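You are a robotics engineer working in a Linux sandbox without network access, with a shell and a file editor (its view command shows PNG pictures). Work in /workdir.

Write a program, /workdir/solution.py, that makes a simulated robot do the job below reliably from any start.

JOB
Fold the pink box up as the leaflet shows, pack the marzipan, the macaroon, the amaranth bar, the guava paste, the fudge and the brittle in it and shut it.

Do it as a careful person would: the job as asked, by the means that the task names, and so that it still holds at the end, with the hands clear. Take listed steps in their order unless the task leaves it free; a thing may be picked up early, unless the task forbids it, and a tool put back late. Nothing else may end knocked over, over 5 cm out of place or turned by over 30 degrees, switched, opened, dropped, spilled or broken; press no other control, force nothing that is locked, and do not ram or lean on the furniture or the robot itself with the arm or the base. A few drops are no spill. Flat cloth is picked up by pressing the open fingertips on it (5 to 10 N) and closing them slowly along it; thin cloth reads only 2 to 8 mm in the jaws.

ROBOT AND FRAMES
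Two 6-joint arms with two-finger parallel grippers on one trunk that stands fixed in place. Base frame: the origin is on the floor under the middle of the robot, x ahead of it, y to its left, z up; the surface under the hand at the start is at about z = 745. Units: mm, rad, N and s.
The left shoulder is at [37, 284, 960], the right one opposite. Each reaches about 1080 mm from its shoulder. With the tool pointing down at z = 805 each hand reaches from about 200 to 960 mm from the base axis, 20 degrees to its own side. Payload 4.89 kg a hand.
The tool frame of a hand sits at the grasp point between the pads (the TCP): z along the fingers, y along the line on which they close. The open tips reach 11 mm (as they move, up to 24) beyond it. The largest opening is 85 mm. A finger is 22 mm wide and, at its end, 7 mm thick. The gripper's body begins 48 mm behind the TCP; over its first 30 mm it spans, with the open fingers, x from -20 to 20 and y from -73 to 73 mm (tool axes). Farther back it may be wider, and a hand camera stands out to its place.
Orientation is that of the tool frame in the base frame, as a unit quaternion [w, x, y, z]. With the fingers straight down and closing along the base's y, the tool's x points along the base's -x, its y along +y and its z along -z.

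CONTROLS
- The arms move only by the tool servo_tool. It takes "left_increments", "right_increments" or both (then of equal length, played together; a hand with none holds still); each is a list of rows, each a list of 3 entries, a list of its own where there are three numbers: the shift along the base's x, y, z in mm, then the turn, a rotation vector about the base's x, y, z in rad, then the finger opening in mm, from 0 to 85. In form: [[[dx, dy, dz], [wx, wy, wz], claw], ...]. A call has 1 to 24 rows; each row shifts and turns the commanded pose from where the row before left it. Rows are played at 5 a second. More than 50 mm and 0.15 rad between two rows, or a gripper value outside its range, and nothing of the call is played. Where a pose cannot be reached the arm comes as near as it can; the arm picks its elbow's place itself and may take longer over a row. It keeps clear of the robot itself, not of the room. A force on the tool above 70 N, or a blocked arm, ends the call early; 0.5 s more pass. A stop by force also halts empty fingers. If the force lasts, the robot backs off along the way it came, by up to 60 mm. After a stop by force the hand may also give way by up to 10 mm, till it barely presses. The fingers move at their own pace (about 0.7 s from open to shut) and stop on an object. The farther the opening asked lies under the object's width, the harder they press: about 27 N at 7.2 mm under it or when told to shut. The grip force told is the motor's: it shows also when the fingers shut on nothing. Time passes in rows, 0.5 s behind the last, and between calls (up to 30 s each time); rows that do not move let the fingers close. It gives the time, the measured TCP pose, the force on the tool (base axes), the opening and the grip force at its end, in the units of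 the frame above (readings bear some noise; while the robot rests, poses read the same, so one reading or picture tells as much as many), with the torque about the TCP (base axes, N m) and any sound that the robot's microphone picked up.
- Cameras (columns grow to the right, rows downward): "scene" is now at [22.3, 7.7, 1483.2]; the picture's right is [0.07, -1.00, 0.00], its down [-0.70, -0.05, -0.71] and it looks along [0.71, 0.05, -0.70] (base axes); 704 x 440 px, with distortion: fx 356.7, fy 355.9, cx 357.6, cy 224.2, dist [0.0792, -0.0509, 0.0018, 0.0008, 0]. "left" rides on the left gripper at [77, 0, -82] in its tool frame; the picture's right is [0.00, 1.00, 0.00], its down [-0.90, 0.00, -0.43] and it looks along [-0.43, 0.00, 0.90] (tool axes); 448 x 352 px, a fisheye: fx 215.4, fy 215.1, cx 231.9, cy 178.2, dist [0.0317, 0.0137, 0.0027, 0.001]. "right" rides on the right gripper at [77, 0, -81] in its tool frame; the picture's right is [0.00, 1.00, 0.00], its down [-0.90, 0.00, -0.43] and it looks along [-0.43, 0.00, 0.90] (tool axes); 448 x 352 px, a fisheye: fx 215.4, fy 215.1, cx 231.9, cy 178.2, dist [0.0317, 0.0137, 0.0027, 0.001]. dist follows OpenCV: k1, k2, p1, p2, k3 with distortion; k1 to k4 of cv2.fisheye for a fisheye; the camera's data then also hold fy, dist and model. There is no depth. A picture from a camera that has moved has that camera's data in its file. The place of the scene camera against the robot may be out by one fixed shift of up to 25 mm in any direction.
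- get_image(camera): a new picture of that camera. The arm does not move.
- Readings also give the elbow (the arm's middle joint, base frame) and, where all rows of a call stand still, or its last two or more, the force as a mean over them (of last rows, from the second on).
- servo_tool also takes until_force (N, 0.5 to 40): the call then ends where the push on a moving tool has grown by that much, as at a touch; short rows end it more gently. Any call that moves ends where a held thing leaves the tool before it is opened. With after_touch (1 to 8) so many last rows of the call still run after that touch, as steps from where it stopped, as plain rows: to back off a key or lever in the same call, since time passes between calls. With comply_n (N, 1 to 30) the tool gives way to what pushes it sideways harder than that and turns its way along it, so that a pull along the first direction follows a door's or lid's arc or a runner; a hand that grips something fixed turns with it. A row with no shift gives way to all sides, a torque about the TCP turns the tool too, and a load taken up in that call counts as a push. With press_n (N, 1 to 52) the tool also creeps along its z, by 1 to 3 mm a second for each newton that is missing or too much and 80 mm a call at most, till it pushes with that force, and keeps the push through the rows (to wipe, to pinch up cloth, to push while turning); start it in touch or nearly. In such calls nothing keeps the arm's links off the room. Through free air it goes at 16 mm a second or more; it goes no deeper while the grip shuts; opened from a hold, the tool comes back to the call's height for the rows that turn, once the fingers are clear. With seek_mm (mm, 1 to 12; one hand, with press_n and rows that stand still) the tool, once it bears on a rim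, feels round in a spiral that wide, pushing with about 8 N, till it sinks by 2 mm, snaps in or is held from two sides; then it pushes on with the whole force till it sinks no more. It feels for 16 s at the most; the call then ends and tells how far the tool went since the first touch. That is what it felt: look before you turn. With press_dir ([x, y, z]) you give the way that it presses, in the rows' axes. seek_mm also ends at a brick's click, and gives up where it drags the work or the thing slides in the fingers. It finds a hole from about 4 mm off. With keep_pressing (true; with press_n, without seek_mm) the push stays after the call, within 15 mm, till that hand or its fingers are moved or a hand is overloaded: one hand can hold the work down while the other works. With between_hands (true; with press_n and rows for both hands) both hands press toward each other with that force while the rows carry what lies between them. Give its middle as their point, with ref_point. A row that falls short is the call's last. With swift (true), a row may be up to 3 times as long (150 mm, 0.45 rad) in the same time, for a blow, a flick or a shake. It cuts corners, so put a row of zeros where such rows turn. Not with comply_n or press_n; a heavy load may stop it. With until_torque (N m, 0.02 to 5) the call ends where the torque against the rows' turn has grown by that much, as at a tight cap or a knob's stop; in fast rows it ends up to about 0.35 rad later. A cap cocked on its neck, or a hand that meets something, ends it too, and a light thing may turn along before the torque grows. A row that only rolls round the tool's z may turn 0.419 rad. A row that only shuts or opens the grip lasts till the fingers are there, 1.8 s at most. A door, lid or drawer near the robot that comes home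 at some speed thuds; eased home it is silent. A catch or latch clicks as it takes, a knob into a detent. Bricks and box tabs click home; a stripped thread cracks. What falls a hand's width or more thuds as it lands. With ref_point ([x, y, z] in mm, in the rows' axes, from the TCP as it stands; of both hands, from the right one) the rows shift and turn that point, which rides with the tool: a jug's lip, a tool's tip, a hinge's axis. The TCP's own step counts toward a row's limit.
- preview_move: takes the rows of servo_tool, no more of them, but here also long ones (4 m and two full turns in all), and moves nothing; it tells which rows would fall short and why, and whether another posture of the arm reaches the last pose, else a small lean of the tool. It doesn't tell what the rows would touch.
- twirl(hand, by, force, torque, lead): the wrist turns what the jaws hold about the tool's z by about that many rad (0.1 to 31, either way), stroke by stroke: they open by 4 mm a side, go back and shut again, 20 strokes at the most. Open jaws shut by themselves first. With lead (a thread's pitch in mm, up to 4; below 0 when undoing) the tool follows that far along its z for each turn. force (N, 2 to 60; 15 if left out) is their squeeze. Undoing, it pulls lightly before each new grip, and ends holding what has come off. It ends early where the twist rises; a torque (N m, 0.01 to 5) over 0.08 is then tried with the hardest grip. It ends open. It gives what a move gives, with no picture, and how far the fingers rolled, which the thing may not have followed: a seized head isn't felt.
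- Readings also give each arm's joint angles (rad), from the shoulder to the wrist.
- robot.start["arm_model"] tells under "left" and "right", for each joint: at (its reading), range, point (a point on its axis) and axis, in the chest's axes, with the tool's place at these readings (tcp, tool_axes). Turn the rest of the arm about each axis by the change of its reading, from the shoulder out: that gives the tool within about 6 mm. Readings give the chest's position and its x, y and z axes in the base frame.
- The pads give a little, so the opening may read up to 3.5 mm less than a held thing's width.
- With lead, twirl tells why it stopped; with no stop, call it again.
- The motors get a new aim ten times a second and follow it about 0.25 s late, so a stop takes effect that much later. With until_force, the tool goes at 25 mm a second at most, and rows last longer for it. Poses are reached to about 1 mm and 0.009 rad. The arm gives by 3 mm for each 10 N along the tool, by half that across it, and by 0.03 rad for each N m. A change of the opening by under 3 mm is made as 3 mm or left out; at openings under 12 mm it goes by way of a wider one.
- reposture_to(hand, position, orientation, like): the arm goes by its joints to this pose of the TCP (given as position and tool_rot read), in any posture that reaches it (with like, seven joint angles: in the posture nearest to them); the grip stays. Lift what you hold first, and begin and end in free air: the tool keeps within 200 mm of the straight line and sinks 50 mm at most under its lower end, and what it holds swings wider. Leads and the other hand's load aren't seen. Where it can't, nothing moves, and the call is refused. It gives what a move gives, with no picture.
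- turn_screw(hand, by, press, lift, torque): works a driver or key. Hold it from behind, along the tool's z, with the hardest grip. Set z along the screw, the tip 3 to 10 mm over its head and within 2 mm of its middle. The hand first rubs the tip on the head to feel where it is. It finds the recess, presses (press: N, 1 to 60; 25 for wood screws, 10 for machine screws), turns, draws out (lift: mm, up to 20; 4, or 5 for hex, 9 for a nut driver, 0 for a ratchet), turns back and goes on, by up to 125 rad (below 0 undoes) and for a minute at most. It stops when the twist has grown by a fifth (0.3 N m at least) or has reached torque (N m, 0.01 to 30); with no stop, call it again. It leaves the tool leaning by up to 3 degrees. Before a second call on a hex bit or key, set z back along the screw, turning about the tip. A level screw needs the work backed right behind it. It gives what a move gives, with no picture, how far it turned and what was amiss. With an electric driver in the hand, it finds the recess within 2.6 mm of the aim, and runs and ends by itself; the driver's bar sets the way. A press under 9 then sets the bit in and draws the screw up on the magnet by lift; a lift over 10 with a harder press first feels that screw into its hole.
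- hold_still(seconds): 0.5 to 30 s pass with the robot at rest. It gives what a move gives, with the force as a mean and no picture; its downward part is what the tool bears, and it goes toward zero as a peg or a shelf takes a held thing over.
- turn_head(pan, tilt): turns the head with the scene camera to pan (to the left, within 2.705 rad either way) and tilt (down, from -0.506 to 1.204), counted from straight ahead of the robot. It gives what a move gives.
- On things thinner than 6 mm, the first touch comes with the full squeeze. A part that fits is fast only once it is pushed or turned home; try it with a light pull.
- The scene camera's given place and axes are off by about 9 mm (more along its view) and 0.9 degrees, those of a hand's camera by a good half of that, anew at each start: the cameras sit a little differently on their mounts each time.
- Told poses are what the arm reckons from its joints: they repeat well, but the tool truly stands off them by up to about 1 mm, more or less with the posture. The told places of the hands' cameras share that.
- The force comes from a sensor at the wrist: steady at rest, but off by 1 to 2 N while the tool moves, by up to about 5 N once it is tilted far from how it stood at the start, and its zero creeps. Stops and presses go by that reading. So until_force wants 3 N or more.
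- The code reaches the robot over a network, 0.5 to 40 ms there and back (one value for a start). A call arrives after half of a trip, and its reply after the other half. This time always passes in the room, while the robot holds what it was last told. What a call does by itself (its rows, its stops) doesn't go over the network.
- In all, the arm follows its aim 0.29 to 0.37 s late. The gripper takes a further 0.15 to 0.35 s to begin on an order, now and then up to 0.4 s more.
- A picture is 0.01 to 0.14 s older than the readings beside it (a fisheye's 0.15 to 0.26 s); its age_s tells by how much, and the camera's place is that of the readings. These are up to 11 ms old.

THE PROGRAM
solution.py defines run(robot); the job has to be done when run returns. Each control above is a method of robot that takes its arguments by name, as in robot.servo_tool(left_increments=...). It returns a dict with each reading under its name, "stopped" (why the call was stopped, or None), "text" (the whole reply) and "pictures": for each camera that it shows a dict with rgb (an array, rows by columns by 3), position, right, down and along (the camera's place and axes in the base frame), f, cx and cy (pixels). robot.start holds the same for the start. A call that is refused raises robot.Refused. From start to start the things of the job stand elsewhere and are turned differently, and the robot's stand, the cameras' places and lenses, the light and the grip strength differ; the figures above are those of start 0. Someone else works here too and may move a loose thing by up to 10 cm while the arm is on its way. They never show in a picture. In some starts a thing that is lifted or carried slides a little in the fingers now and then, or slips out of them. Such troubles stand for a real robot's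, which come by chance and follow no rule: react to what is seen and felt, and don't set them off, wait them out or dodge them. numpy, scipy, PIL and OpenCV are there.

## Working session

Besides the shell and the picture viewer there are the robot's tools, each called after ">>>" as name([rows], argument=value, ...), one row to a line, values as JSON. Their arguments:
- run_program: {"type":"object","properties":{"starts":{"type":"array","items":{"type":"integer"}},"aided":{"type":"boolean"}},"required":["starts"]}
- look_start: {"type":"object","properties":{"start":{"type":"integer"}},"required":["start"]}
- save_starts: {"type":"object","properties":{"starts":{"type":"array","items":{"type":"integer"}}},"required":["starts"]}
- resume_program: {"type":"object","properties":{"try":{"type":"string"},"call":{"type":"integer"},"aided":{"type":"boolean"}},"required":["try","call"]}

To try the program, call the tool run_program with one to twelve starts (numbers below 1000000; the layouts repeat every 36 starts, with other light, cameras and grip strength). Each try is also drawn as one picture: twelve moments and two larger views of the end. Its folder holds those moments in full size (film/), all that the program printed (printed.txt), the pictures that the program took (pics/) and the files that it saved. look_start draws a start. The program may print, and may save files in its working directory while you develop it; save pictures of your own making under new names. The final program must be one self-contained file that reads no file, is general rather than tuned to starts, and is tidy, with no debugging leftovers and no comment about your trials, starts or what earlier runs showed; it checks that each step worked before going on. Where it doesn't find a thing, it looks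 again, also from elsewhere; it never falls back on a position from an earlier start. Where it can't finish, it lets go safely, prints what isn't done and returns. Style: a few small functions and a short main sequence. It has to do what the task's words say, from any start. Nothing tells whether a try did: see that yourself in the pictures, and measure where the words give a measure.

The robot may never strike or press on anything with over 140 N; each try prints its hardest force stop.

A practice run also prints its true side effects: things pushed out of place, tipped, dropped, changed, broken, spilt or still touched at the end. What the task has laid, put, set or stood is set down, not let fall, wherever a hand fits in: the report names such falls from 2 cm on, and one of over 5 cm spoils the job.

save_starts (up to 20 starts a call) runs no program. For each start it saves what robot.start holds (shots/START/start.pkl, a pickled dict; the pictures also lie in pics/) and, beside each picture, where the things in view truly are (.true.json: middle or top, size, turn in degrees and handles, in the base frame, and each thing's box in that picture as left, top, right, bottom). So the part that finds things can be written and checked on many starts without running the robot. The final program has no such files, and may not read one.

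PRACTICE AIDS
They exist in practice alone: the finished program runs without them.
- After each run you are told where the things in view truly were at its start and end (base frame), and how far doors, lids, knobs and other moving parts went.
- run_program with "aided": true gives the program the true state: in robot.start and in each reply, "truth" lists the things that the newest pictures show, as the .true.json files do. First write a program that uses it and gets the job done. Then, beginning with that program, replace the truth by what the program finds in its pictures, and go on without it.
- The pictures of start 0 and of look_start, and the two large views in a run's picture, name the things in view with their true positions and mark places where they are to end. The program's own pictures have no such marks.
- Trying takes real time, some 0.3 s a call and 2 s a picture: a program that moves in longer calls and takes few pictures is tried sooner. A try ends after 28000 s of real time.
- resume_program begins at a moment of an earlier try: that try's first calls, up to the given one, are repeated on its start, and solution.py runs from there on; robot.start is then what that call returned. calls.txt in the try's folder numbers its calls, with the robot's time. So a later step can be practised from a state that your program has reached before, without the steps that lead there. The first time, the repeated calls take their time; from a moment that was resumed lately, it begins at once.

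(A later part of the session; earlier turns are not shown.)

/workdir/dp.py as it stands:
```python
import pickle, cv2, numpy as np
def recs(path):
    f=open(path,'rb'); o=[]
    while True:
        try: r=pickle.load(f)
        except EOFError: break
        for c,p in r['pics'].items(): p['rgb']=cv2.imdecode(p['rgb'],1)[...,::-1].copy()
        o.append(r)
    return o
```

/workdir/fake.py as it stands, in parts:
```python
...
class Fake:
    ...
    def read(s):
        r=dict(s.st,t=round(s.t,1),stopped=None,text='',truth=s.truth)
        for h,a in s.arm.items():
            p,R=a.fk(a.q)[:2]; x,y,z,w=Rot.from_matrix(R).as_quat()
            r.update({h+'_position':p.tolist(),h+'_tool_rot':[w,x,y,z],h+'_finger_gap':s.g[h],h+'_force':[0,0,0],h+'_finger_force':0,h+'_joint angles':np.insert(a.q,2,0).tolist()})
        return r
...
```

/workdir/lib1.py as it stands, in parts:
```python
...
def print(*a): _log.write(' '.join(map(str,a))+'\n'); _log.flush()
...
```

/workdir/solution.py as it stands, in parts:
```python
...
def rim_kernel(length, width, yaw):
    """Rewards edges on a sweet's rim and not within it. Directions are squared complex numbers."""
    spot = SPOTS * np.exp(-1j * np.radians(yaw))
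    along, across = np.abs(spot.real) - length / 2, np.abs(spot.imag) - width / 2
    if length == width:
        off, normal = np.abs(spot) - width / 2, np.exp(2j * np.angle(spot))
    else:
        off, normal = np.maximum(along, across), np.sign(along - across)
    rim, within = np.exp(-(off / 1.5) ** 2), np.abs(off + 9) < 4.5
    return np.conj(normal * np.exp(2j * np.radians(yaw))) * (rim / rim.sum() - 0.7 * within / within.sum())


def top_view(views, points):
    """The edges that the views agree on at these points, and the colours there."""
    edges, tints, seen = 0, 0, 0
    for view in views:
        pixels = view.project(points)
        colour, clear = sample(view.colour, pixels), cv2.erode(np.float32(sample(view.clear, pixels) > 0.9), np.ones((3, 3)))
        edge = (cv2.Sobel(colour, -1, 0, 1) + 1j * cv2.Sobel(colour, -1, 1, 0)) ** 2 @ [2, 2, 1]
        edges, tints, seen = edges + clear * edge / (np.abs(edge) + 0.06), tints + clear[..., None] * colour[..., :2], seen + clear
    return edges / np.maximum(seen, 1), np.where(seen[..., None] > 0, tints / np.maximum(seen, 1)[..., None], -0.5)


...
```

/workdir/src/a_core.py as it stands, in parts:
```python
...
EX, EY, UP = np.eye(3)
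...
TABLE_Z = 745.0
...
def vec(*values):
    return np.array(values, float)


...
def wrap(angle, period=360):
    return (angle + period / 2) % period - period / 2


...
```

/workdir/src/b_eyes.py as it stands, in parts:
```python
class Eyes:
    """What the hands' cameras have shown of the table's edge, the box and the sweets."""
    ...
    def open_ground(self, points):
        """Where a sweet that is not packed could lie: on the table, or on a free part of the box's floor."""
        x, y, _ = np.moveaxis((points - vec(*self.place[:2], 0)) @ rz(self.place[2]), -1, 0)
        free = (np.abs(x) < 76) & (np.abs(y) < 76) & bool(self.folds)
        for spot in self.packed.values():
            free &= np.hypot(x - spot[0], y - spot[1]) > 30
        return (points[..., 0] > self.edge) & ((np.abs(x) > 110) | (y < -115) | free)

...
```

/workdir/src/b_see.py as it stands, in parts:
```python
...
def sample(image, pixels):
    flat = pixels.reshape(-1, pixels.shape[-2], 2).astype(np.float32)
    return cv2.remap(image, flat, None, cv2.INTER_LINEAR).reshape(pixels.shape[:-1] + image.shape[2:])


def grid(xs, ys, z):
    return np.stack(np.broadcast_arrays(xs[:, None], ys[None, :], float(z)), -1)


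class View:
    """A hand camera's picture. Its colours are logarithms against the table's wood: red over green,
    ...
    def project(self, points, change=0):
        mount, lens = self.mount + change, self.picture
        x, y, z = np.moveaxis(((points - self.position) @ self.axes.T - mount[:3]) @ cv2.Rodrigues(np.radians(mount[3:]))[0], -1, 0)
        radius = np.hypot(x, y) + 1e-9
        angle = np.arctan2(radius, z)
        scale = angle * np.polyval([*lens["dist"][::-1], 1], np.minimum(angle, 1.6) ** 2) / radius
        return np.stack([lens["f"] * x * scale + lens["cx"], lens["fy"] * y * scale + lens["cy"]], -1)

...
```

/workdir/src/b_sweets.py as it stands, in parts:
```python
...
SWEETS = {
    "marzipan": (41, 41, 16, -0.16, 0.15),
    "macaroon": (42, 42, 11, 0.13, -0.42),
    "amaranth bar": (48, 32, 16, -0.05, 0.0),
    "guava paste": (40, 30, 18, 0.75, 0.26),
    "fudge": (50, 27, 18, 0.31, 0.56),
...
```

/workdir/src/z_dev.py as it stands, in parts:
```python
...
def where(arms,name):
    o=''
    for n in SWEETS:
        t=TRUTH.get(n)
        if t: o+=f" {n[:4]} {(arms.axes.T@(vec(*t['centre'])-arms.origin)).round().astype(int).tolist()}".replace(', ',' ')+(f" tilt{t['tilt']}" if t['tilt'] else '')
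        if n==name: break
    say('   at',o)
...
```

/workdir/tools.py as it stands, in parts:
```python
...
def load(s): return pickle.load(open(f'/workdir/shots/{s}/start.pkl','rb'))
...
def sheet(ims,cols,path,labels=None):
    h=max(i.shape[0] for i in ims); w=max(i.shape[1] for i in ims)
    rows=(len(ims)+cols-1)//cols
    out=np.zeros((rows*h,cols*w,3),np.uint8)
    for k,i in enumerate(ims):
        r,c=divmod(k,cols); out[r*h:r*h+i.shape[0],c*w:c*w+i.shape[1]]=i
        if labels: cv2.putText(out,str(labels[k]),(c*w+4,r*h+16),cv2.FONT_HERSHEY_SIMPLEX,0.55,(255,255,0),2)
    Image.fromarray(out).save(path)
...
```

```bash
cd /workdir; cat > s1.py <<'EOF'
import sys, numpy as np, cv2
from dp import recs
from tools import sheet, up
R=recs('runs/027_start56/data.pkl')
ims=[];lab=[]
for k,r in enumerate(R[:9]):
    if 'right' in r['pics']:
        ims.append(r['pics']['right']['rgb']); lab.append(f"{k} t{r['t']}")
    print(k,r['t'],{n[:4]:np.round(r['truth'][n]['centre']).tolist() for n in ('marzipan','macaroon','amaranth bar','guava paste','fudge','brittle') if n in r['truth']})
sheet(ims,3,'/tmp/a.png',lab)
EOF
python s1.py
```

```text
0 2.1 {'marz': [651.0, -12.0, 762.0], 'maca': [673.0, -80.0, 764.0], 'amar': [725.0, 13.0, 763.0], 'guav': [747.0, -55.0, 763.0], 'fudg': [799.0, 38.0, 763.0], 'brit': [821.0, -30.0, 762.0]}
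1 3.9 {'marz': [651.0, -12.0, 762.0], 'maca': [673.0, -80.0, 764.0], 'amar': [725.0, 13.0, 763.0], 'guav': [747.0, -55.0, 763.0], 'fudg': [799.0, 38.0, 763.0], 'brit': [821.0, -30.0, 762.0]}
2 11.6 {'marz': [651.0, -12.0, 762.0], 'maca': [673.0, -80.0, 764.0], 'amar': [725.0, 13.0, 763.0], 'guav': [747.0, -55.0, 763.0], 'fudg': [799.0, 38.0, 763.0], 'brit': [821.0, -30.0, 762.0]}
3 22.9 {'marz': [651.0, -12.0, 762.0], 'maca': [673.0, -80.0, 764.0], 'amar': [725.0, 13.0, 763.0], 'guav': [747.0, -55.0, 763.0], 'fudg': [799.0, 38.0, 763.0], 'brit': [821.0, -30.0, 762.0]}
4 33.1 {'marz': [651.0, -12.0, 762.0], 'maca': [673.0, -80.0, 764.0], 'amar': [725.0, 13.0, 763.0], 'guav': [747.0, -55.0, 763.0], 'fudg': [799.0, 38.0, 763.0], 'brit': [821.0, -30.0, 762.0]}
5 38.4 {'marz': [651.0, -12.0, 762.0], 'maca': [673.0, -80.0, 764.0], 'amar': [725.0, 13.0, 763.0], 'guav': [747.0, -55.0, 763.0], 'fudg': [799.0, 38.0, 763.0], 'brit': [821.0, -30.0, 762.0]}
6 41.3 {'marz': [651.0, -12.0, 762.0], 'maca': [673.0, -80.0, 764.0], 'amar': [725.0, 13.0, 763.0], 'guav': [747.0, -55.0, 763.0], 'fudg': [799.0, 38.0, 763.0], 'brit': [821.0, -30.0, 762.0]}
7 46.4 {'marz': [651.0, -12.0, 762.0], 'maca': [673.0, -80.0, 764.0], 'amar': [725.0, 13.0, 763.0], 'guav': [747.0, -55.0, 763.0], 'fudg': [799.0, 38.0, 763.0], 'brit': [821.0, -30.0, 762.0]}
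8 62.2 {'marz': [651.0, -12.0, 762.0], 'maca': [673.0, -80.0, 764.0], 'amar': [725.0, 13.0, 763.0], 'guav': [747.0, -55.0, 763.0], 'fudg': [799.0, 38.0, 763.0], 'brit': [821.0, -30.0, 762.0]}
```

View /tmp/a.png

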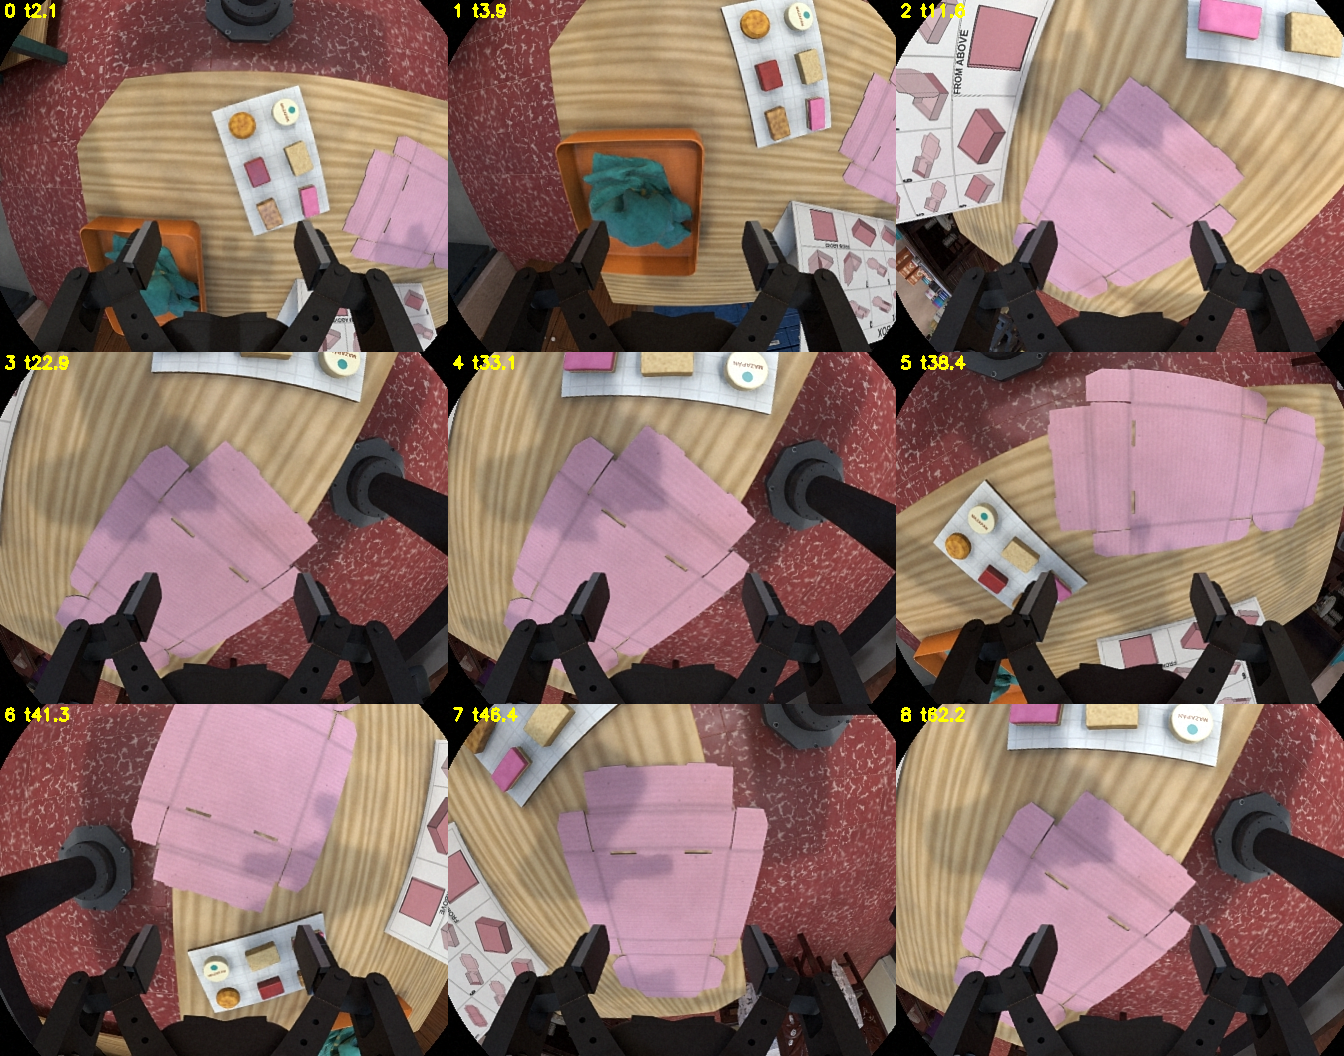

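```bash
cd /workdir; cat > s2.py <<'EOF'
import sys, glob, pickle, numpy as np, cv2
from dp import recs
exec(''.join(open(f'/workdir/src/{n}.py').read() for n in ('a_core','b_see','b_sweets')))
out=[]; keep={}
for d in sorted(glob.glob('runs/02[2-9]*/data.pkl')+glob.glob('runs/03*/data.pkl')):
    try: R=recs(d)
    except Exception as e: print(d,e); continue
    if not R or 'mounts' not in R[0]['state'] or R[0]['state']['mounts'] is None: print('skip',d); continue
    m=R[-1]['state']['mounts']; n=0
    for k,r in enumerate(R):
        if 'right' not in r['pics']: continue
        p=r['pics']['right']; T={t['name']:t for t in p['truth']}
        if not any(s in T for s in SWEETS): continue
        v=View(p,m['right'].copy(),r['state']['edge'])
        for s,(L,W,H,*_) in SWEETS.items():
            if s in T and not T[s]['tilt']:
                c=vec(*T[s]['centre']); top=c+UP*H/2
                pts=(grid(np.arange(-9,10,2.),np.arange(-9,10,2.),0)+top); px=v.project(pts)
                if sample(v.clear,px).min()<0.9: continue
                col=sample(v.colour,px).reshape(-1,3); e=v.position-top
                out.append((d.split('/')[1],k,r['t'],s,col.mean(0),col.std(0),e,c,cv2.getRectSubPix(np.ascontiguousarray(p['rgb']),(64,64),tuple(map(float,v.project(top))))))
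                n+=1
    print(d,len(R),n)
pickle.dump(out,open('/tmp/s2.pkl','wb'))
EOF
time python s2.py
```

```text
Traceback (most recent call last):
  File "/workdir/s2.py", line 8, in <module>
    if not R or 'mounts' not in R[0]['state'] or R[0]['state']['mounts'] is None: print('skip',d); continue
                                ~~~~^^^^^^^^^
KeyError: 'state'

real	0m2.983s
user	0m1.988s
sys	0m0.212s
```

```bash
cd /workdir; sed -i "s/if not R or 'mounts' not in R\[0\]\['state'\] or/if not R or 'state' not in R[0] or 'mounts' not in R[0]['state'] or/" s2.py; time python s2.py
```

```text
skip runs/022_start0/data.pkl
skip runs/022_start16/data.pkl
skip runs/022_start2/data.pkl
skip runs/022_start20/data.pkl
skip runs/022_start21/data.pkl
skip runs/022_start28/data.pkl
skip runs/022_start29/data.pkl
skip runs/022_start5/data.pkl
skip runs/023_start0/data.pkl
skip runs/023_start110/data.pkl
skip runs/023_start160/data.pkl
skip runs/023_start200/data.pkl
skip runs/023_start65/data.pkl
skip runs/023_start93/data.pkl
skip runs/024_start5/data.pkl
runs/026_start113/data.pkl 16 62
runs/026_start34/data.pkl 52 127
runs/026_start38/data.pkl 50 115
runs/026_start41/data.pkl 48 133
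runs/026_start56/data.pkl 4 23
runs/026_start57/data.pkl 46 140
runs/026_start67/data.pkl 48 92
runs/026_start77/data.pkl 20 94
runs/027_start39/data.pkl 51 130
runs/027_start42/data.pkl 46 123
runs/027_start44/data.pkl 56 149
runs/027_start45/data.pkl 68 207
runs/027_start46/data.pkl 50 108
runs/027_start48/data.pkl 48 125
runs/027_start49/data.pkl 47 107
runs/027_start51/data.pkl 51 130
runs/027_start56/data.pkl 64 52
runs/027_start68/data.pkl 66 208
skip runs/028_start44/data.pkl
skip runs/028_start49/data.pkl
skip runs/028_start51/data.pkl
skip runs/028_start67/data.pkl
skip runs/029_start113/data.pkl
skip runs/029_start51/data.pkl
skip runs/030_start49/data.pkl
skip runs/030_start51/data.pkl
skip runs/030_start67/data.pkl
real	0m21.645s
user	0m19.718s
sys	0m0.651s
```

```bash
cd /workdir; cat > s3.py <<'EOF'
import pickle, numpy as np, cv2
from PIL import Image
O=pickle.load(open('/tmp/s2.pkl','rb'))
names=["marzipan","macaroon","amaranth bar","guava paste","fudge","brittle"]
cols=[(0,160,160),(255,140,0),(120,120,0),(200,0,0),(255,0,255),(0,0,255)]
im=np.full((560,1400,3),255,np.uint8)
for o in O:
    c=cols[names.index(o[3])]; r,b,l=o[4]
    cv2.circle(im,(int((r+0.5)*330),int(540-(b+0.9)*330)),2,c,-1)
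    cv2.circle(im,(700+int((r+0.5)*330),int(540-(l+1.8)*220)),2,c,-1)
for x in np.arange(-.4,1.5,.2):
    for k in (0,700): cv2.putText(im,'%.1f'%x,(k+int((x+.5)*330)-10,555),0,.4,(0,0,0))
for y in np.arange(-.8,.8,.2): cv2.putText(im,'%.1f'%y,(0,int(540-(y+.9)*330)),0,.4,(0,0,0))
for y in np.arange(-1.6,.7,.2): cv2.putText(im,'%.1f'%y,(690,int(540-(y+1.8)*220)),0,.4,(0,0,0))
rows=[]
for n in names:
    S=[o for o in O if o[3]==n and o[6][2]<280]; S.sort(key=lambda o:o[4][1]); idx=np.linspace(0,len(S)-1,21).astype(int)
    rows.append(np.hstack([S[i][8] for i in idx]))
t=np.vstack(rows); out=np.full((560+t.shape[0],1400,3),255,np.uint8); out[:560]=im; out[560:,:t.shape[1]]=t
Image.fromarray(out).save('/tmp/a.png')
EOF
python s3.py
```

```text
(no output)
```

View /tmp/a.png

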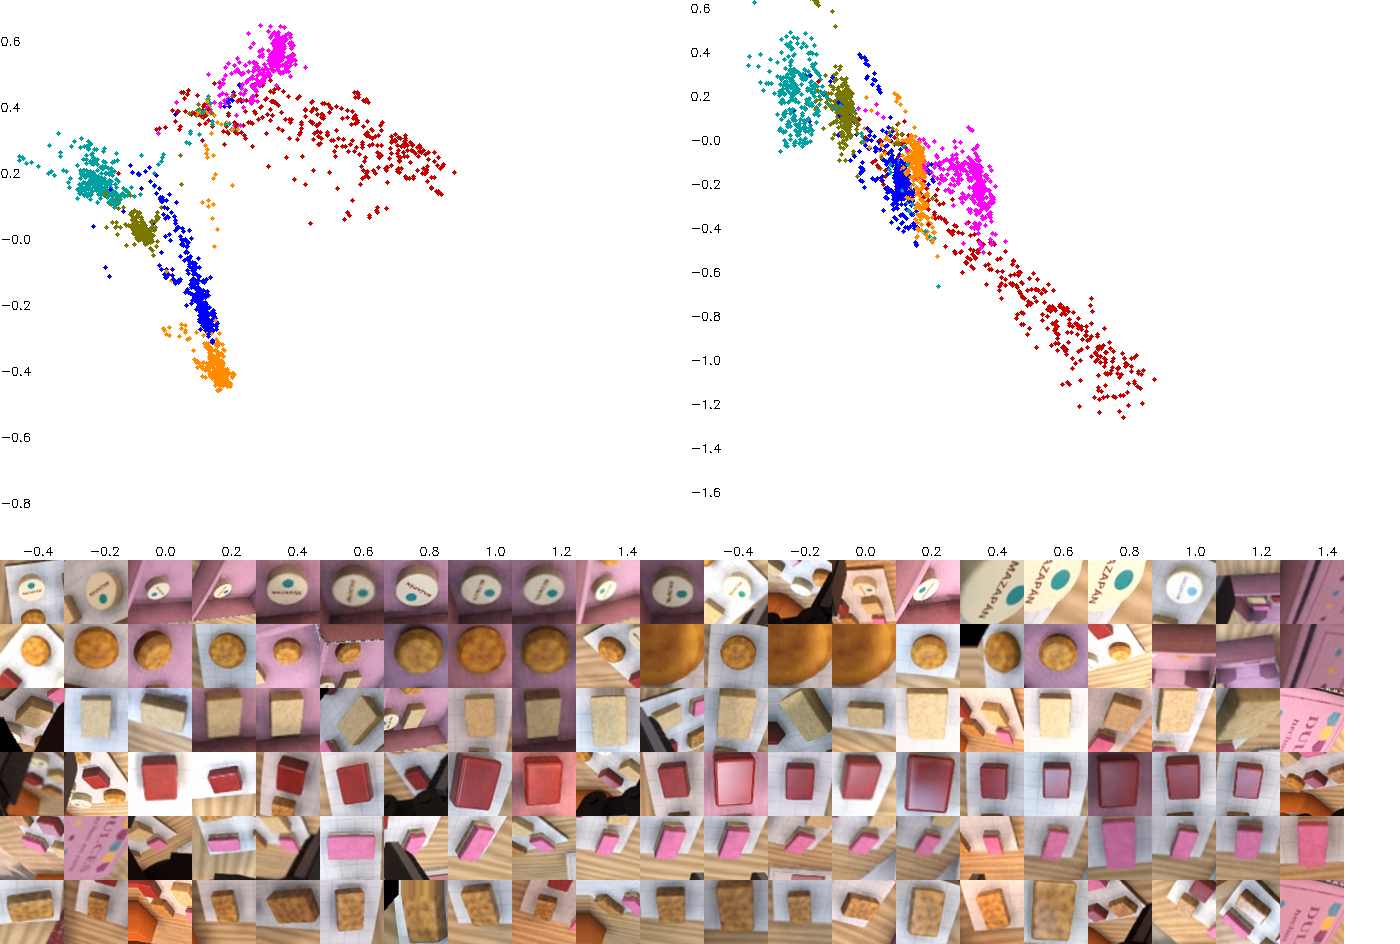

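```bash
cd /workdir; cp src/b_sweets.py src/old_b_sweets_027.txt; cat > src/b_sweets.py <<'EOF'


# name: length, width and height of the rim that is seen from above; colour, and colour in glare
SWEETS = {
    "marzipan": (41, 41, 16, (-0.2, 0.16), (-0.2, 0.22)),
    "macaroon": (42, 42, 11, (0.16, -0.4), (0.12, -0.3)),
    "amaranth bar": (48, 32, 16, (-0.06, 0.01), (-0.09, 0.06)),
    "guava paste": (40, 30, 18, (0.8, 0.24), (0.05, 0.39)),
    "fudge": (50, 27, 18, (0.35, 0.57), (0.25, 0.5)),
    "brittle": (48, 30, 15, (0.13, -0.25), (-0.04, 0.18)),
}
GROUNDS = {0: (vec(0, 0), -0.15), 3: (vec(0.08, 0.35), -0.15), 9: (vec(-0.16, 0.25), 0)}    # table, card, board: colour, odds
SPOTS = np.arange(-34, 35, 2)[:, None] + 1j * np.arange(-34, 35, 2)
CLEAR = 0.6                             # the least score of a sweet that counts as seen


def rim_kernel(length, width, yaw):
    """Rewards edges on a sweet's rim and not within it. Directions are squared complex numbers."""
    spot = SPOTS * np.exp(-1j * np.radians(yaw))
    along, across = np.abs(spot.real) - length / 2, np.abs(spot.imag) - width / 2
    if length == width:
        off, normal = np.abs(spot) - width / 2, np.exp(2j * np.angle(spot))
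    else:
        off, normal = np.maximum(along, across), np.sign(along - across)
    rim, within = np.exp(-(off / 1.5) ** 2), np.abs(off + 9) < 4.5
    return np.conj(normal * np.exp(2j * np.radians(yaw))) * (rim / rim.sum() - 0.7 * within / within.sum())


def top_view(views, points):
    """The edges that the views agree on at these points, and the colours there."""
    edges, tints, seen = 0, 0, 0
    for view in views:
        pixels = view.project(points)
        colour, clear = sample(view.colour, pixels), cv2.erode(np.float32(sample(view.clear, pixels) > 0.9), np.ones((3, 3)))
        edge = (cv2.Sobel(colour, -1, 0, 1) + 1j * cv2.Sobel(colour, -1, 1, 0)) ** 2 @ [2, 2, 1]
        edges, tints, seen = edges + clear * edge / (np.abs(edge) + 0.06), tints + clear[..., None] * colour[..., :2], seen + clear
    return edges / np.maximum(seen, 1), np.where(seen[..., None] > 0, tints / np.maximum(seen, 1)[..., None], -0.5)


def sweet_scores(views, name, points):
    """How well a sweet's rim, colour and ground match at these points of the table, by its foot's height and its yaw."""
    length, width, height, tint, glaring = SWEETS[name]
    ring, whiter, scores = np.float32(np.abs(np.abs(SPOTS) - 32) < 2), np.subtract(glaring, tint), {}
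    for foot, (below, odds) in GROUNDS.items():
        edges, tints = top_view(views, points + UP * (TABLE_Z + foot + height))
        backing = cv2.filter2D(np.exp(-((tints - below) ** 2).sum(-1) / 0.03), -1, ring / ring.sum())
        stray = cv2.blur(tints, (9, 9)) - tint
        glare = np.clip(stray @ whiter / (whiter @ whiter), 0, 1)
        likely = odds + 0.3 * backing - GL * glare ** 2 - ((stray - glare[..., None] * whiter) ** 2).sum(-1) / TOL
        for yaw in range(0, 180 if length > width else 1, 10):
            scores[foot, yaw] = fftconvolve(edges, rim_kernel(length, width, yaw), "same").real + likely
    return scores


def find_sweets(views, names, middle, reach, allowed, known):
    """Finds what looks like sweets from above and shares the names out among them, with an eye on where they were.
    Returns the middle of the foot and the yaw of those that are seen."""
    steps = np.arange(-reach, reach + 1, 2)
    points = grid(middle[0] + steps, middle[1] + steps, 0)
    scores = [sweet_scores(views, name, points) for name in names]
    best = np.array([np.max(list(each.values()), 0) for each in scores]) * allowed(points)
    peaks, table = [], np.full((len(names), 8 + len(names)), CLEAR)
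    for column in range(8):
        apart = np.linalg.norm(points - points.reshape(-1, 3)[best.max(0).argmax()], axis=-1)
        peaks.append([np.unravel_index((each * (apart < 10)).argmax(), apart.shape) for each in best])
        for row, (name, at) in enumerate(zip(names, peaks[-1])):
            stayed = name in known and np.linalg.norm(known[name][0] - points[at]) < 20
            table[row, column] = best[row][at] + STAYED * stayed
        best *= apart > 32
    found = {}
    for row, column in zip(*linear_sum_assignment(-table)):
        if column < len(peaks):
            at = peaks[column][row]
            foot, yaw = max(scores[row], key=lambda key: scores[row][key][at])
            found[names[row]] = points[at] + UP * foot, yaw, table[row, column]
    return found
EOF
cat > s4.py <<'EOF'
# builds the test cases
import sys, glob, pickle, numpy as np, cv2
from dp import recs
exec(''.join(open(f'/workdir/src/{n}.py').read() for n in ('a_core','b_see')))
N=["marzipan","macaroon","amaranth bar","guava paste","fudge","brittle"]
cases=[]
def tr(r): return {n:(vec(*r['truth'][n]['centre']),r['truth'][n]['yaw']) for n in N if n in r['truth']}
def pic(r): p=dict(r['pics']['right']); p.pop('truth'); p['rgb']=cv2.imencode('.png',p['rgb'])[1]; return p
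for d in sorted(sum([glob.glob(f'runs/{k}*/data.pkl') for k in sys.argv[1:]],[])):
    R=recs(d); run=d.split('/')[1]
    if len(R)<2 or 'state' not in R[0] or R[0]['state']['mounts'] is None or R[0]['t']>10: print('skip',d); continue
    m=R[-1]['state']['mounts']['right']; t=R[1]['truth']['pink box']
    cases.append(dict(run=run,kind='survey',t=R[1]['t'],pics=[pic(r) for r in R[:2]],mount=np.zeros(6),edge=R[0]['state']['edge'],truth=tr(R[1]),place=vec(*t['centre'][:2],t['yaw']),folds={},packed={},middle=(R[0]['state']['edge']+210,-130),reach=220))
    cal=[k for k,r in enumerate(R) if np.any(r['state']['mounts']['right'])]
    if cal:
        k=cal[0]; st=R[k]['state']
        cases.append(dict(run=run,kind='stock',t=R[k-1]['t'],pics=[pic(r) for r in R[:2]+R[k-3:k]],mount=m,edge=st['edge'],truth=tr(R[k-1]),place=st['place'],folds={},packed={},middle=(st['edge']+210,-130),reach=220))
    for k in range(len(R)-1):
        a,b=R[k],R[k+1]
        if list(a['pics'])==['right']==list(b['pics']) and ('flap',0) in a['state']['folds']:
            pa,pb=(vec(*r['pics']['right']['position']) for r in (a,b))
            if np.linalg.norm(pa-pb-(0,0,65))<8:
                st=b['state']; p=b['pics']['right']
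                Rt=np.array([p['right'],p['down'],p['along']]); tool=np.array([[0,1,0],[-.9,0,-.43],[-.43,0,.9]]); turn=Rt.T@tool
                tcp=pb-turn@(77,0,-81); mid=tcp+turn[:,2]*31
                cases.append(dict(run=run,kind='close',t=b['t'],pics=[pic(a),pic(b)],mount=m,edge=st['edge'],truth=tr(b),place=st['place'],folds=st['folds'],packed=dict(st['packed']),middle=mid,reach=130))
pickle.dump(cases,open('/tmp/s4.pkl','wb')); print(len(cases))
EOF
time python s4.py 026 027
```

```text
154
real	0m8.777s
user	0m8.554s
sys	0m0.372s
```

```bash
cd /workdir; cat > s5.py <<'EOF'
import sys, pickle, numpy as np, cv2
from multiprocessing import Pool
from scipy.optimize import linear_sum_assignment
exec(''.join(open(f'/workdir/src/{n}.py').read() for n in ('a_core','b_see','b_sweets','b_eyes')))
GL,TOL,STAYED=0.1,0.06,0.15
for a in sys.argv[1:]: exec(a)
C=pickle.load(open('/tmp/s4.pkl','rb'))
def one(c):
    cv2.setNumThreads(1)
    vs=[View({**p,'rgb':cv2.imdecode(p['rgb'],1)},c['mount'],c['edge']) for p in c['pics']]
    e=Eyes.__new__(Eyes); e.place,e.folds,e.packed,e.edge=c['place'],c['folds'],c['packed'],c['edge']
    names=[n for n in SWEETS if n not in c['packed']]
    f=find_sweets(vs,names,c['middle'],c['reach'],e.open_ground,{})
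    o=[]
    for n in names:
        t,yaw=c['truth'][n]; d=np.linalg.norm(t[:2]-c['middle'][:2])
        o.append((n,d,)+((np.linalg.norm(f[n][0][:2]-t[:2]),f[n][2],wrap(f[n][1]-yaw,180) if SWEETS[n][0]>SWEETS[n][1] else 0,f[n][0][2]) if n in f else (None,0,0,0)))
    return o
if __name__=='__main__':
    with Pool(2) as P: O=P.map(one,C)
    for kind in ('survey','stock','close'):
        print(kind)
        for n in SWEETS:
            X=[(x,c) for o,c in zip(O,C) if c['kind']==kind for x in o if x[0]==n]
            main=[(x,c) for x,c in X if kind!='close' or x[1]<30]
            good=[x for x,c in main if x[2] is not None and x[2]<22]
            print(' ',n[:4],len(main),'min',np.sort([x[3] for x in good])[:3].round(2),'emax %.1f'%max(x[2] for x in good),'yaw %.0f'%max(abs(x[4]) for x in good),'missed',[(c['run'][9:],c['t']) for x,c in main if x[2] is None][:5],
                  'WRONG',sorted([(round(float(x[3]),2),round(x[2]),c['run'][9:],c['t']) for x,c in X if x[2] is not None and x[2]>=22])[::-1][:5])
EOF
time python s5.py CLEAR=0.45
```

```text
survey
  marz 18 min [0.58 0.62 0.64] emax 13.5 yaw 0 missed [] WRONG []
  maca 18 min [0.77 0.79 0.83] emax 13.6 yaw 0 missed [] WRONG []
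  amar 18 min [0.66 0.76 0.85] emax 13.0 yaw 6 missed [] WRONG []
  guav 18 min [0.59 0.61 0.64] emax 12.1 yaw 10 missed [] WRONG []
  fudg 18 min [0.76 0.76 0.77] emax 20.0 yaw 7 missed [] WRONG [(0.75, 35, '113', 4.3), (0.67, 26, '39', 4.2)]
  brit 18 min [0.56 0.64 0.66] emax 21.0 yaw 8 missed [] WRONG [(0.66, 25, '67', 4.2)]
stock
  marz 15 min [0.75 0.8  0.86] emax 4.2 yaw 0 missed [] WRONG []
  maca 15 min [0.74 0.78 0.8 ] emax 6.3 yaw 0 missed [] WRONG []
  amar 15 min [0.72 0.75 0.83] emax 5.0 yaw 5 missed [] WRONG []
  guav 15 min [0.58 0.61 0.73] emax 5.0 yaw 4 missed [] WRONG []
  fudg 15 min [0.72 0.73 0.78] emax 5.4 yaw 5 missed [] WRONG [(0.63, 26, '67', 63.3), (0.59, 27, '39', 43.5), (0.48, 25, '41', 49.3)]
  brit 15 min [0.64 0.72 0.8 ] emax 13.0 yaw 6 missed [] WRONG [(0.65, 28, '67', 63.3), (0.5, 136, '41', 49.3)]
close
  marz 14 min [0.58 0.79 0.9 ] emax 2.7 yaw 0 missed [] WRONG []
  maca 14 min [0.72 0.86 0.86] emax 4.0 yaw 0 missed [] WRONG []
  amar 14 min [0.75 0.85 0.86] emax 2.0 yaw 5 missed [] WRONG []
  guav 29 min [0.65 0.65 0.67] emax 19.9 yaw 9 missed [] WRONG []
  fudg 17 min [0.86 0.88 0.92] emax 3.0 yaw 5 missed [('39', 496.6)] WRONG [(0.89, 26, '44', 505.5), (0.87, 26, '44', 521.1), (0.84, 30, '34', 452.1), (0.77, 30, '34', 430.6), (0.75, 30, '57', 429.9)]
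  brit 12 min [0.84 0.84 0.85] emax 13.9 yaw 4 missed [] WRONG [(0.68, 129, '67', 409.5), (0.64, 137, '49', 413.9), (0.64, 99, '44', 424.1), (0.63, 419, '46', 516.2), (0.63, 413, '46', 492.0)]
real	0m48.012s
user	1m29.982s
sys	0m1.482s
```

```bash
cd /workdir; cat > s6.py <<'EOF'
import sys, pickle, numpy as np, cv2
from multiprocessing import Pool
from scipy.optimize import linear_sum_assignment
exec(''.join(open(f'/workdir/src/{n}.py').read() for n in ('a_core','b_see','b_sweets','b_eyes')))
GL,TOL,STAYED=0.1,0.06,0.15
for a in sys.argv[1:]: exec(a)
C=pickle.load(open('/tmp/s4.pkl','rb'))
def one(c):
    cv2.setNumThreads(1)
    vs=[View({**p,'rgb':cv2.imdecode(p['rgb'],1)},c['mount'],c['edge']) for p in c['pics']]
    e=Eyes.__new__(Eyes); e.place,e.folds,e.packed,e.edge=c['place'],c['folds'],c['packed'],c['edge']
    if c['kind']!='close': c['middle'],c['reach']=vec(840,-110),260
    steps=np.arange(-c['reach'],c['reach']+1,2); P=grid(c['middle'][0]+steps,c['middle'][1]+steps,0)
    D={n:np.linalg.norm(P[...,:2]-t[:2],axis=-1) for n,(t,_) in c['truth'].items()}; far=(np.min(list(D.values()),0)>40)&e.open_ground(P)
    o={}
    for n in SWEETS:
        S=np.max(list(sweet_scores(vs,n,P).values()),0); J=np.where(far,S,-9); at=np.unravel_index(J.argmax(),J.shape)
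        d=np.linalg.norm(c['truth'][n][0][:2]-c['middle'][:2])
        main=n not in c['packed'] and (c['kind']!='close' or d<30)
        o[n]=(S[D[n]<20].max() if main else np.nan,J.max(),P[at],{m:S[D[m]<20].max() for m in SWEETS if m!=n and m not in c['packed'] and (D[m]<20).any()})
    return o
if __name__=='__main__':
    with Pool(2) as P: O=P.map(one,C)
    pickle.dump(O,open('/tmp/s6.pkl','wb'))
    for kind in ('survey','stock','close'):
        print(kind)
        for n in SWEETS:
            X=[(o[n],c) for o,c in zip(O,C) if c['kind']==kind]
            T=sorted((round(float(x[0]),2),c['run'][9:]) for x,c in X if x[0]==x[0]); J=sorted((round(float(x[1]),2),c['run'][9:],c['t']) for x,c in X)[::-1]
            M=sorted((round(float(v),2),m[:4]) for x,c in X for m,v in x[3].items())[::-1]
            print(' ',n[:4],'true',T[:3],'med',T[len(T)//2][0],'junk',J[:2],'med',J[len(J)//2][0],'other',M[:2])
EOF
time python s6.py
```

```text
survey
  marz true [(0.58, '39'), (0.62, '46'), (0.64, '42')] med 1.03 junk [(0.34, '67', 4.2), (0.34, '46', 4.0)] med 0.28 other [(0.33, 'amar'), (0.32, 'amar')]
  maca true [(0.77, '39'), (0.79, '46'), (0.83, '56')] med 0.93 junk [(0.22, '45', 4.3), (0.2, '42', 4.1)] med 0.14 other [(0.39, 'brit'), (0.36, 'brit')]
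  amar true [(0.66, '46'), (0.76, '39'), (0.85, '41')] med 0.99 junk [(0.57, '44', 4.1), (0.56, '46', 4.0)] med 0.46 other [(0.81, 'brit'), (0.74, 'brit')]
  guav true [(0.59, '41'), (0.61, '113'), (0.64, '77')] med 0.8 junk [(0.51, '113', 4.3), (0.49, '41', 4.3)] med 0.36 other [(0.51, 'fudg'), (0.5, 'fudg')]
  fudg true [(0.78, '41'), (0.79, '39'), (0.81, '113')] med 0.91 junk [(0.26, '113', 4.3), (0.12, '49', 4.1)] med -0.24 other [(0.64, 'guav'), (0.45, 'guav')]
  brit true [(0.68, '39'), (0.74, '41'), (0.75, '56')] med 0.89 junk [(0.61, '67', 4.2), (0.61, '46', 4.0)] med 0.47 other [(0.92, 'amar'), (0.9, 'amar')]
stock
  marz true [(0.75, '46'), (0.8, '42'), (0.86, '51')] med 1.0 junk [(0.29, '67', 63.3), (0.28, '34', 63.0)] med 0.23 other [(0.33, 'amar'), (0.32, 'amar')]
  maca true [(0.74, '46'), (0.78, '56'), (0.8, '51')] med 0.85 junk [(0.25, '45', 44.7), (0.17, '49', 45.3)] med 0.15 other [(0.41, 'brit'), (0.39, 'brit')]
  amar true [(0.72, '46'), (0.75, '41'), (0.83, '39')] med 0.9 junk [(0.44, '49', 45.3), (0.43, '39', 43.5)] med 0.37 other [(0.69, 'brit'), (0.62, 'brit')]
  guav true [(0.58, '41'), (0.61, '44'), (0.73, '57')] med 0.8 junk [(0.45, '56', 46.4), (0.45, '41', 49.3)] med 0.29 other [(0.49, 'fudg'), (0.43, 'fudg')]
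  fudg true [(0.55, '41'), (0.69, '39'), (0.72, '56')] med 0.79 junk [(-0.1, '49', 45.3), (-0.24, '67', 63.3)] med -0.4 other [(0.15, 'guav'), (0.08, 'guav')]
  brit true [(0.51, '41'), (0.72, '34'), (0.75, '67')] med 0.87 junk [(0.52, '49', 45.3), (0.46, '67', 63.3)] med 0.4 other [(0.86, 'amar'), (0.82, 'amar')]
close
  marz true [(0.58, '46'), (0.79, '51'), (0.9, '42')] med 1.08 junk [(0.44, '39', 504.2), (0.36, '46', 537.2)] med 0.26 other [(0.58, 'brit'), (0.35, 'amar')]
  maca true [(0.72, '46'), (0.86, '45'), (0.86, '68')] med 0.95 junk [(0.32, '51', 585.9), (0.24, '42', 470.9)] med -0.73 other [(0.62, 'brit'), (0.49, 'brit')]
  amar true [(0.75, '46'), (0.85, '51'), (0.86, '42')] med 0.95 junk [(0.67, '67', 432.6), (0.65, '67', 477.3)] med 0.5 other [(0.96, 'brit'), (0.87, 'brit')]
  guav true [(0.65, '34'), (0.65, '41'), (0.67, '34')] med 0.84 junk [(0.46, '57', 407.7), (0.43, '56', 432.1)] med -0.12 other [(0.61, 'fudg'), (0.6, 'fudg')]
  fudg true [(-1.72, '39'), (0.86, '51'), (0.88, '49')] med 1.0 junk [(0.05, '56', 427.4), (-0.04, '41', 451.6)] med -1.82 other [(0.86, 'guav'), (0.83, 'guav')]
  brit true [(0.84, '42'), (0.84, '49'), (0.85, '57')] med 0.93 junk [(0.64, '49', 413.9), (0.64, '44', 424.1)] med 0.51 other [(0.88, 'amar'), (0.87, 'amar')]
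real	0m53.798s
user	1m39.898s
sys	0m1.094s
```

```bash
cd /workdir; cat > s7.py <<'EOF'
import sys,glob,numpy as np
from dp import recs
for d in sorted(sum([glob.glob(f'runs/{k}*/data.pkl') for k in sys.argv[1:]],[])):
    R=recs(d); prev={}; o=[]
    for r in R:
        for n,t in r.get('truth',{}).items():
            if 'centre' not in t or n.startswith('pink box'): continue
            c=np.array(t['centre'])
            if n in prev and np.linalg.norm(c-prev[n][0])>8 and not (r['tag'].startswith('down') and n in r['tag']): o.append(f"{n} {prev[n][1]}..{t['t']} {np.round(c-prev[n][0])} z{c[2]:.0f} [{r['tag']}]")
            prev[n]=c,t['t']
    print(d,[x for x in o if '[down' not in x or 'z76' in x or 'board' in x][:6])
EOF
python s7.py 022 023 026 027 2>&1 | cut -c1-400; sed -n '/grip amar/,$p' runs/027_start44/log.txt | cut -c1-200 | head -40
```

```text
runs/022_start0/data.pkl []
runs/022_start16/data.pkl []
runs/022_start2/data.pkl []
runs/022_start20/data.pkl []
runs/022_start21/data.pkl []
runs/022_start28/data.pkl ['marzipan None..None [  0.   0. 103.] z865 [lifted marzipan]', 'marzipan None..None [ 19. 200.  -9.] z856 [above marzipan]', 'marzipan None..None [   0.    0. -100.] z756 [packed marzipan]', 'macaroon None..None [  0.   0. 103.] z867 [lifted macaroon]', 'macaroon None..None [ 26. 182.  -8.] z859 [above macaroon]', 'macaroon None..None [   0.    1. -101.] z758 [packed mac
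runs/022_start29/data.pkl []
runs/022_start5/data.pkl ['marzipan None..None [  0.  -1. 103.] z865 [lifted marzipan]', 'marzipan None..None [-101.  191.   -9.] z856 [above marzipan]', 'marzipan None..None [   0.    0. -100.] z756 [packed marzipan]', 'macaroon None..None [  0.   0. 103.] z867 [lifted macaroon]', 'macaroon None..None [-176.  238.   -9.] z858 [above macaroon]', 'macaroon None..None [   1.    0. -100.] z758 [packe
runs/023_start0/data.pkl []
runs/023_start110/data.pkl []
runs/023_start160/data.pkl []
runs/023_start200/data.pkl []
runs/023_start65/data.pkl []
runs/023_start93/data.pkl []
runs/026_start113/data.pkl ['guava paste None..None [ 1.  0. 12.] z775 []', 'guava paste None..None [ 1.  0. -8.] z763 []', 'marzipan None..None [ 0.  0. 12.] z774 []']
runs/026_start34/data.pkl []
runs/026_start38/data.pkl []
runs/026_start41/data.pkl []
runs/026_start56/data.pkl []
runs/026_start57/data.pkl []
runs/026_start67/data.pkl []
runs/026_start77/data.pkl ['guava paste None..None [ 0.  0. 12.] z775 []', 'guava paste None..None [  0.   0. -12.] z763 []', 'marzipan None..None [15. -3.  0.] z762 []', 'marzipan None..None [ 0. 12.  0.] z762 []']
runs/027_start39/data.pkl []
runs/027_start42/data.pkl []
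runs/027_start44/data.pkl ['guava paste None..None [-26.  63.   0.] z763 [down amaranth bar]']
runs/027_start45/data.pkl []
runs/027_start46/data.pkl []
runs/027_start48/data.pkl []
runs/027_start49/data.pkl []
runs/027_start51/data.pkl []
runs/027_start56/data.pkl []
runs/027_start68/data.pkl []
   grip amaranth bar 34.0 17.7
[480.6] down amaranth bar |r [37 2 12] F[1 1 1] g34 box 755 170 y23 bw=30 fw=89 iw=87 ls=89 rbe=86 rfe=90 rs=89 wt=92 
[484.9] LOOK [753.6 172.6  21.9] q0.87 err [-1.4  2.6 -1.1] box 755 170 y23 fw=89 iw=87 lfe=90 ls=89 lf=83 rfe=90 rs=89 wt=92 
   at  marz [39 -54 11] maca [-33 -28 13] amar [37 2 12]
   sweets  | guav 0.70 e1 | fudg 0.85 e6 | brit 0.77 e3
   grip guava paste 28.4 0.1
   LOST guava paste
   sweets  | guav 0.62 e1 | fudg 0.82 e4 | brit 0.81 e17
   sweets  | guav 0.65 e1 | fudg 0.84 e27 | brit 0.85 e15
   STOPPED stopped in row 1 (right hand): the held thing left the tool; the commanded pose is now the
   grip guava paste 29.2 2.5
   STOPPED stopped in row 2 (right hand): the held thing left the tool; the commanded pose is now the
   LOST guava paste
   sweets  | guav 0.62 e19 | fudg 0.84 e29 | brit 0.79 e4
   sweets  | guav 0.67 e3 | fudg 0.87 e19 | brit 0.86 e15
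   grip guava paste 27.5 2.7
[539.2] down guava paste |r [-35 3 13] F[1 1 1] g28 box 755 170 y23 bw=30 fw=89 iw=87 lbe=87 lfe=90 ls=89 rs=89 wt=92 
[543.6] LOOK [753.9 173.   21.9] q0.84 err [-1.1  3.  -1.1] box 755 170 y23 fw=89 iw=87 lfe=90 ls=89 lf=83 rfe=90 rs=89 wt=92 
   at  marz [39 -54 11] maca [-32 -48 13] amar [36 2 12] guav [-32 2 12]
   sweets  | fudg 0.90 e3 | brit 0.92 e4
   grip fudge 28.1 18.2
[559.5] down fudge |r [37 58 15] F[1 1 3] g28 box 755 170 y23 bw=30 iw=87 lbe=87 ls=89 lf=83 rbe=86 rs=89 wt=92 
[564.5] LOOK [753.6 171.8  21.5] q0.81 err [-1.4  1.8 -1.5] box 755 170 y23 fw=89 iw=87 lfe=90 ls=89 lf=83 rfe=90 rs=89 wt=92 
   at  marz [40 -53 11] maca [-31 -48 13] amar [37 3 12] guav [-32 3 12] fudg [40 59 12]
   sweets  | brit 0.85 e1
   grip brittle 32.1 17.7
[581.2] down brittle |r [-36 58 14] F[1 1 0] g32 box 755 170 y23 bw=30 iw=87 lbe=87 lfe=90 ls=89 lf=83 rbe=86 rs=89 
[586.1] LOOK [753.8 172.6  21.9] q0.83 err [-1.2  2.6 -1.1] box 755 170 y23 fw=89 iw=87 lfe=90 ls=89 lf=83 rfe=90 rs=89 wt=92 
   at  marz [39 -54 11] maca [-32 -48 13] amar [37 2 12] guav [-32 3 12] fudg [40 58 12] brit [-35 57 11]
[596.3] shut 164 |l [0 -46 97] F[1 0 1] g0 |r [-22 -105 26] F[1 1 0] g0 box 754 175 y22 fw=89 iw=87 lfe=90 llw=96 lid=72 lf=83 rfe=90 wt=92 
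[599.6] tucked |l [0 -46 98] F[0 1 1] g0 |r [-21 -79 70] F[1 0 -1] g0 box 754 175 y22 fw=89 iw=87 lfe=90 llw=96 lid=72 lf=112 rfe=90 wt=92 
[602.2] out |l [0 -49 82] F[1 0 1] g0 |r [-21 -125 69] F[1 2 0] g0 box 754 175 y22 fw=89 iw=87 lfe=90 llw=96 lid=79 lf=96 rlw=92 wt=92 
[604.4] pressed |l [0 -53 49] F[0 0 1] g0 |r [-22 -125 69] F[1 2 0] g0 box 754 175 y22 fw=89 iw=87 lfe=90 llw=96 lid=92 lf=89 rfe=90 wt=92 
[615.7] LOOK [754.4 176.4  21.9] q0.99 err [ 0.4  1.4 -0.1] box 754 175 y22 fw=89 iw=87 lfe=90 lid=92 lf=88 rfe=90 wt=92 
   evidence 0.87 {'back': 90, 'lid': 91}
```

```bash
cd /workdir; python - <<'EOF'
import pickle,numpy as np
C=pickle.load(open('/tmp/s4.pkl','rb')); O=pickle.load(open('/tmp/s6.pkl','rb'))
for a,b in (('amaranth bar','brittle'),('guava paste','fudge'),('macaroon','brittle')):
  for kind in ('survey','stock'):
    M=[]
    for o,c in zip(O,C):
        if c['kind']==kind: M.append((round(float(o[a][0]+o[b][0]-o[a][3][b]-o[b][3][a]),2),c['run'][9:]))
    print(a,b,kind,sorted(M)[:4])
EOF
```

```text
amaranth bar brittle survey [(0.28, '45'), (0.31, '39'), (0.33, '56'), (0.34, '56')]
amaranth bar brittle stock [(0.25, '41'), (0.26, '45'), (0.31, '56'), (0.44, '44')]
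guava paste fudge survey [(0.76, '77'), (0.79, '41'), (0.88, '44'), (0.94, '113')]
guava paste fudge stock [(0.96, '44'), (1.07, '41'), (1.19, '57'), (1.22, '39')]
macaroon brittle survey [(0.73, '67'), (0.97, '39'), (1.05, '49'), (1.17, '41')]
macaroon brittle stock [(0.71, '41'), (0.78, '67'), (0.85, '38'), (0.94, '42')]
```

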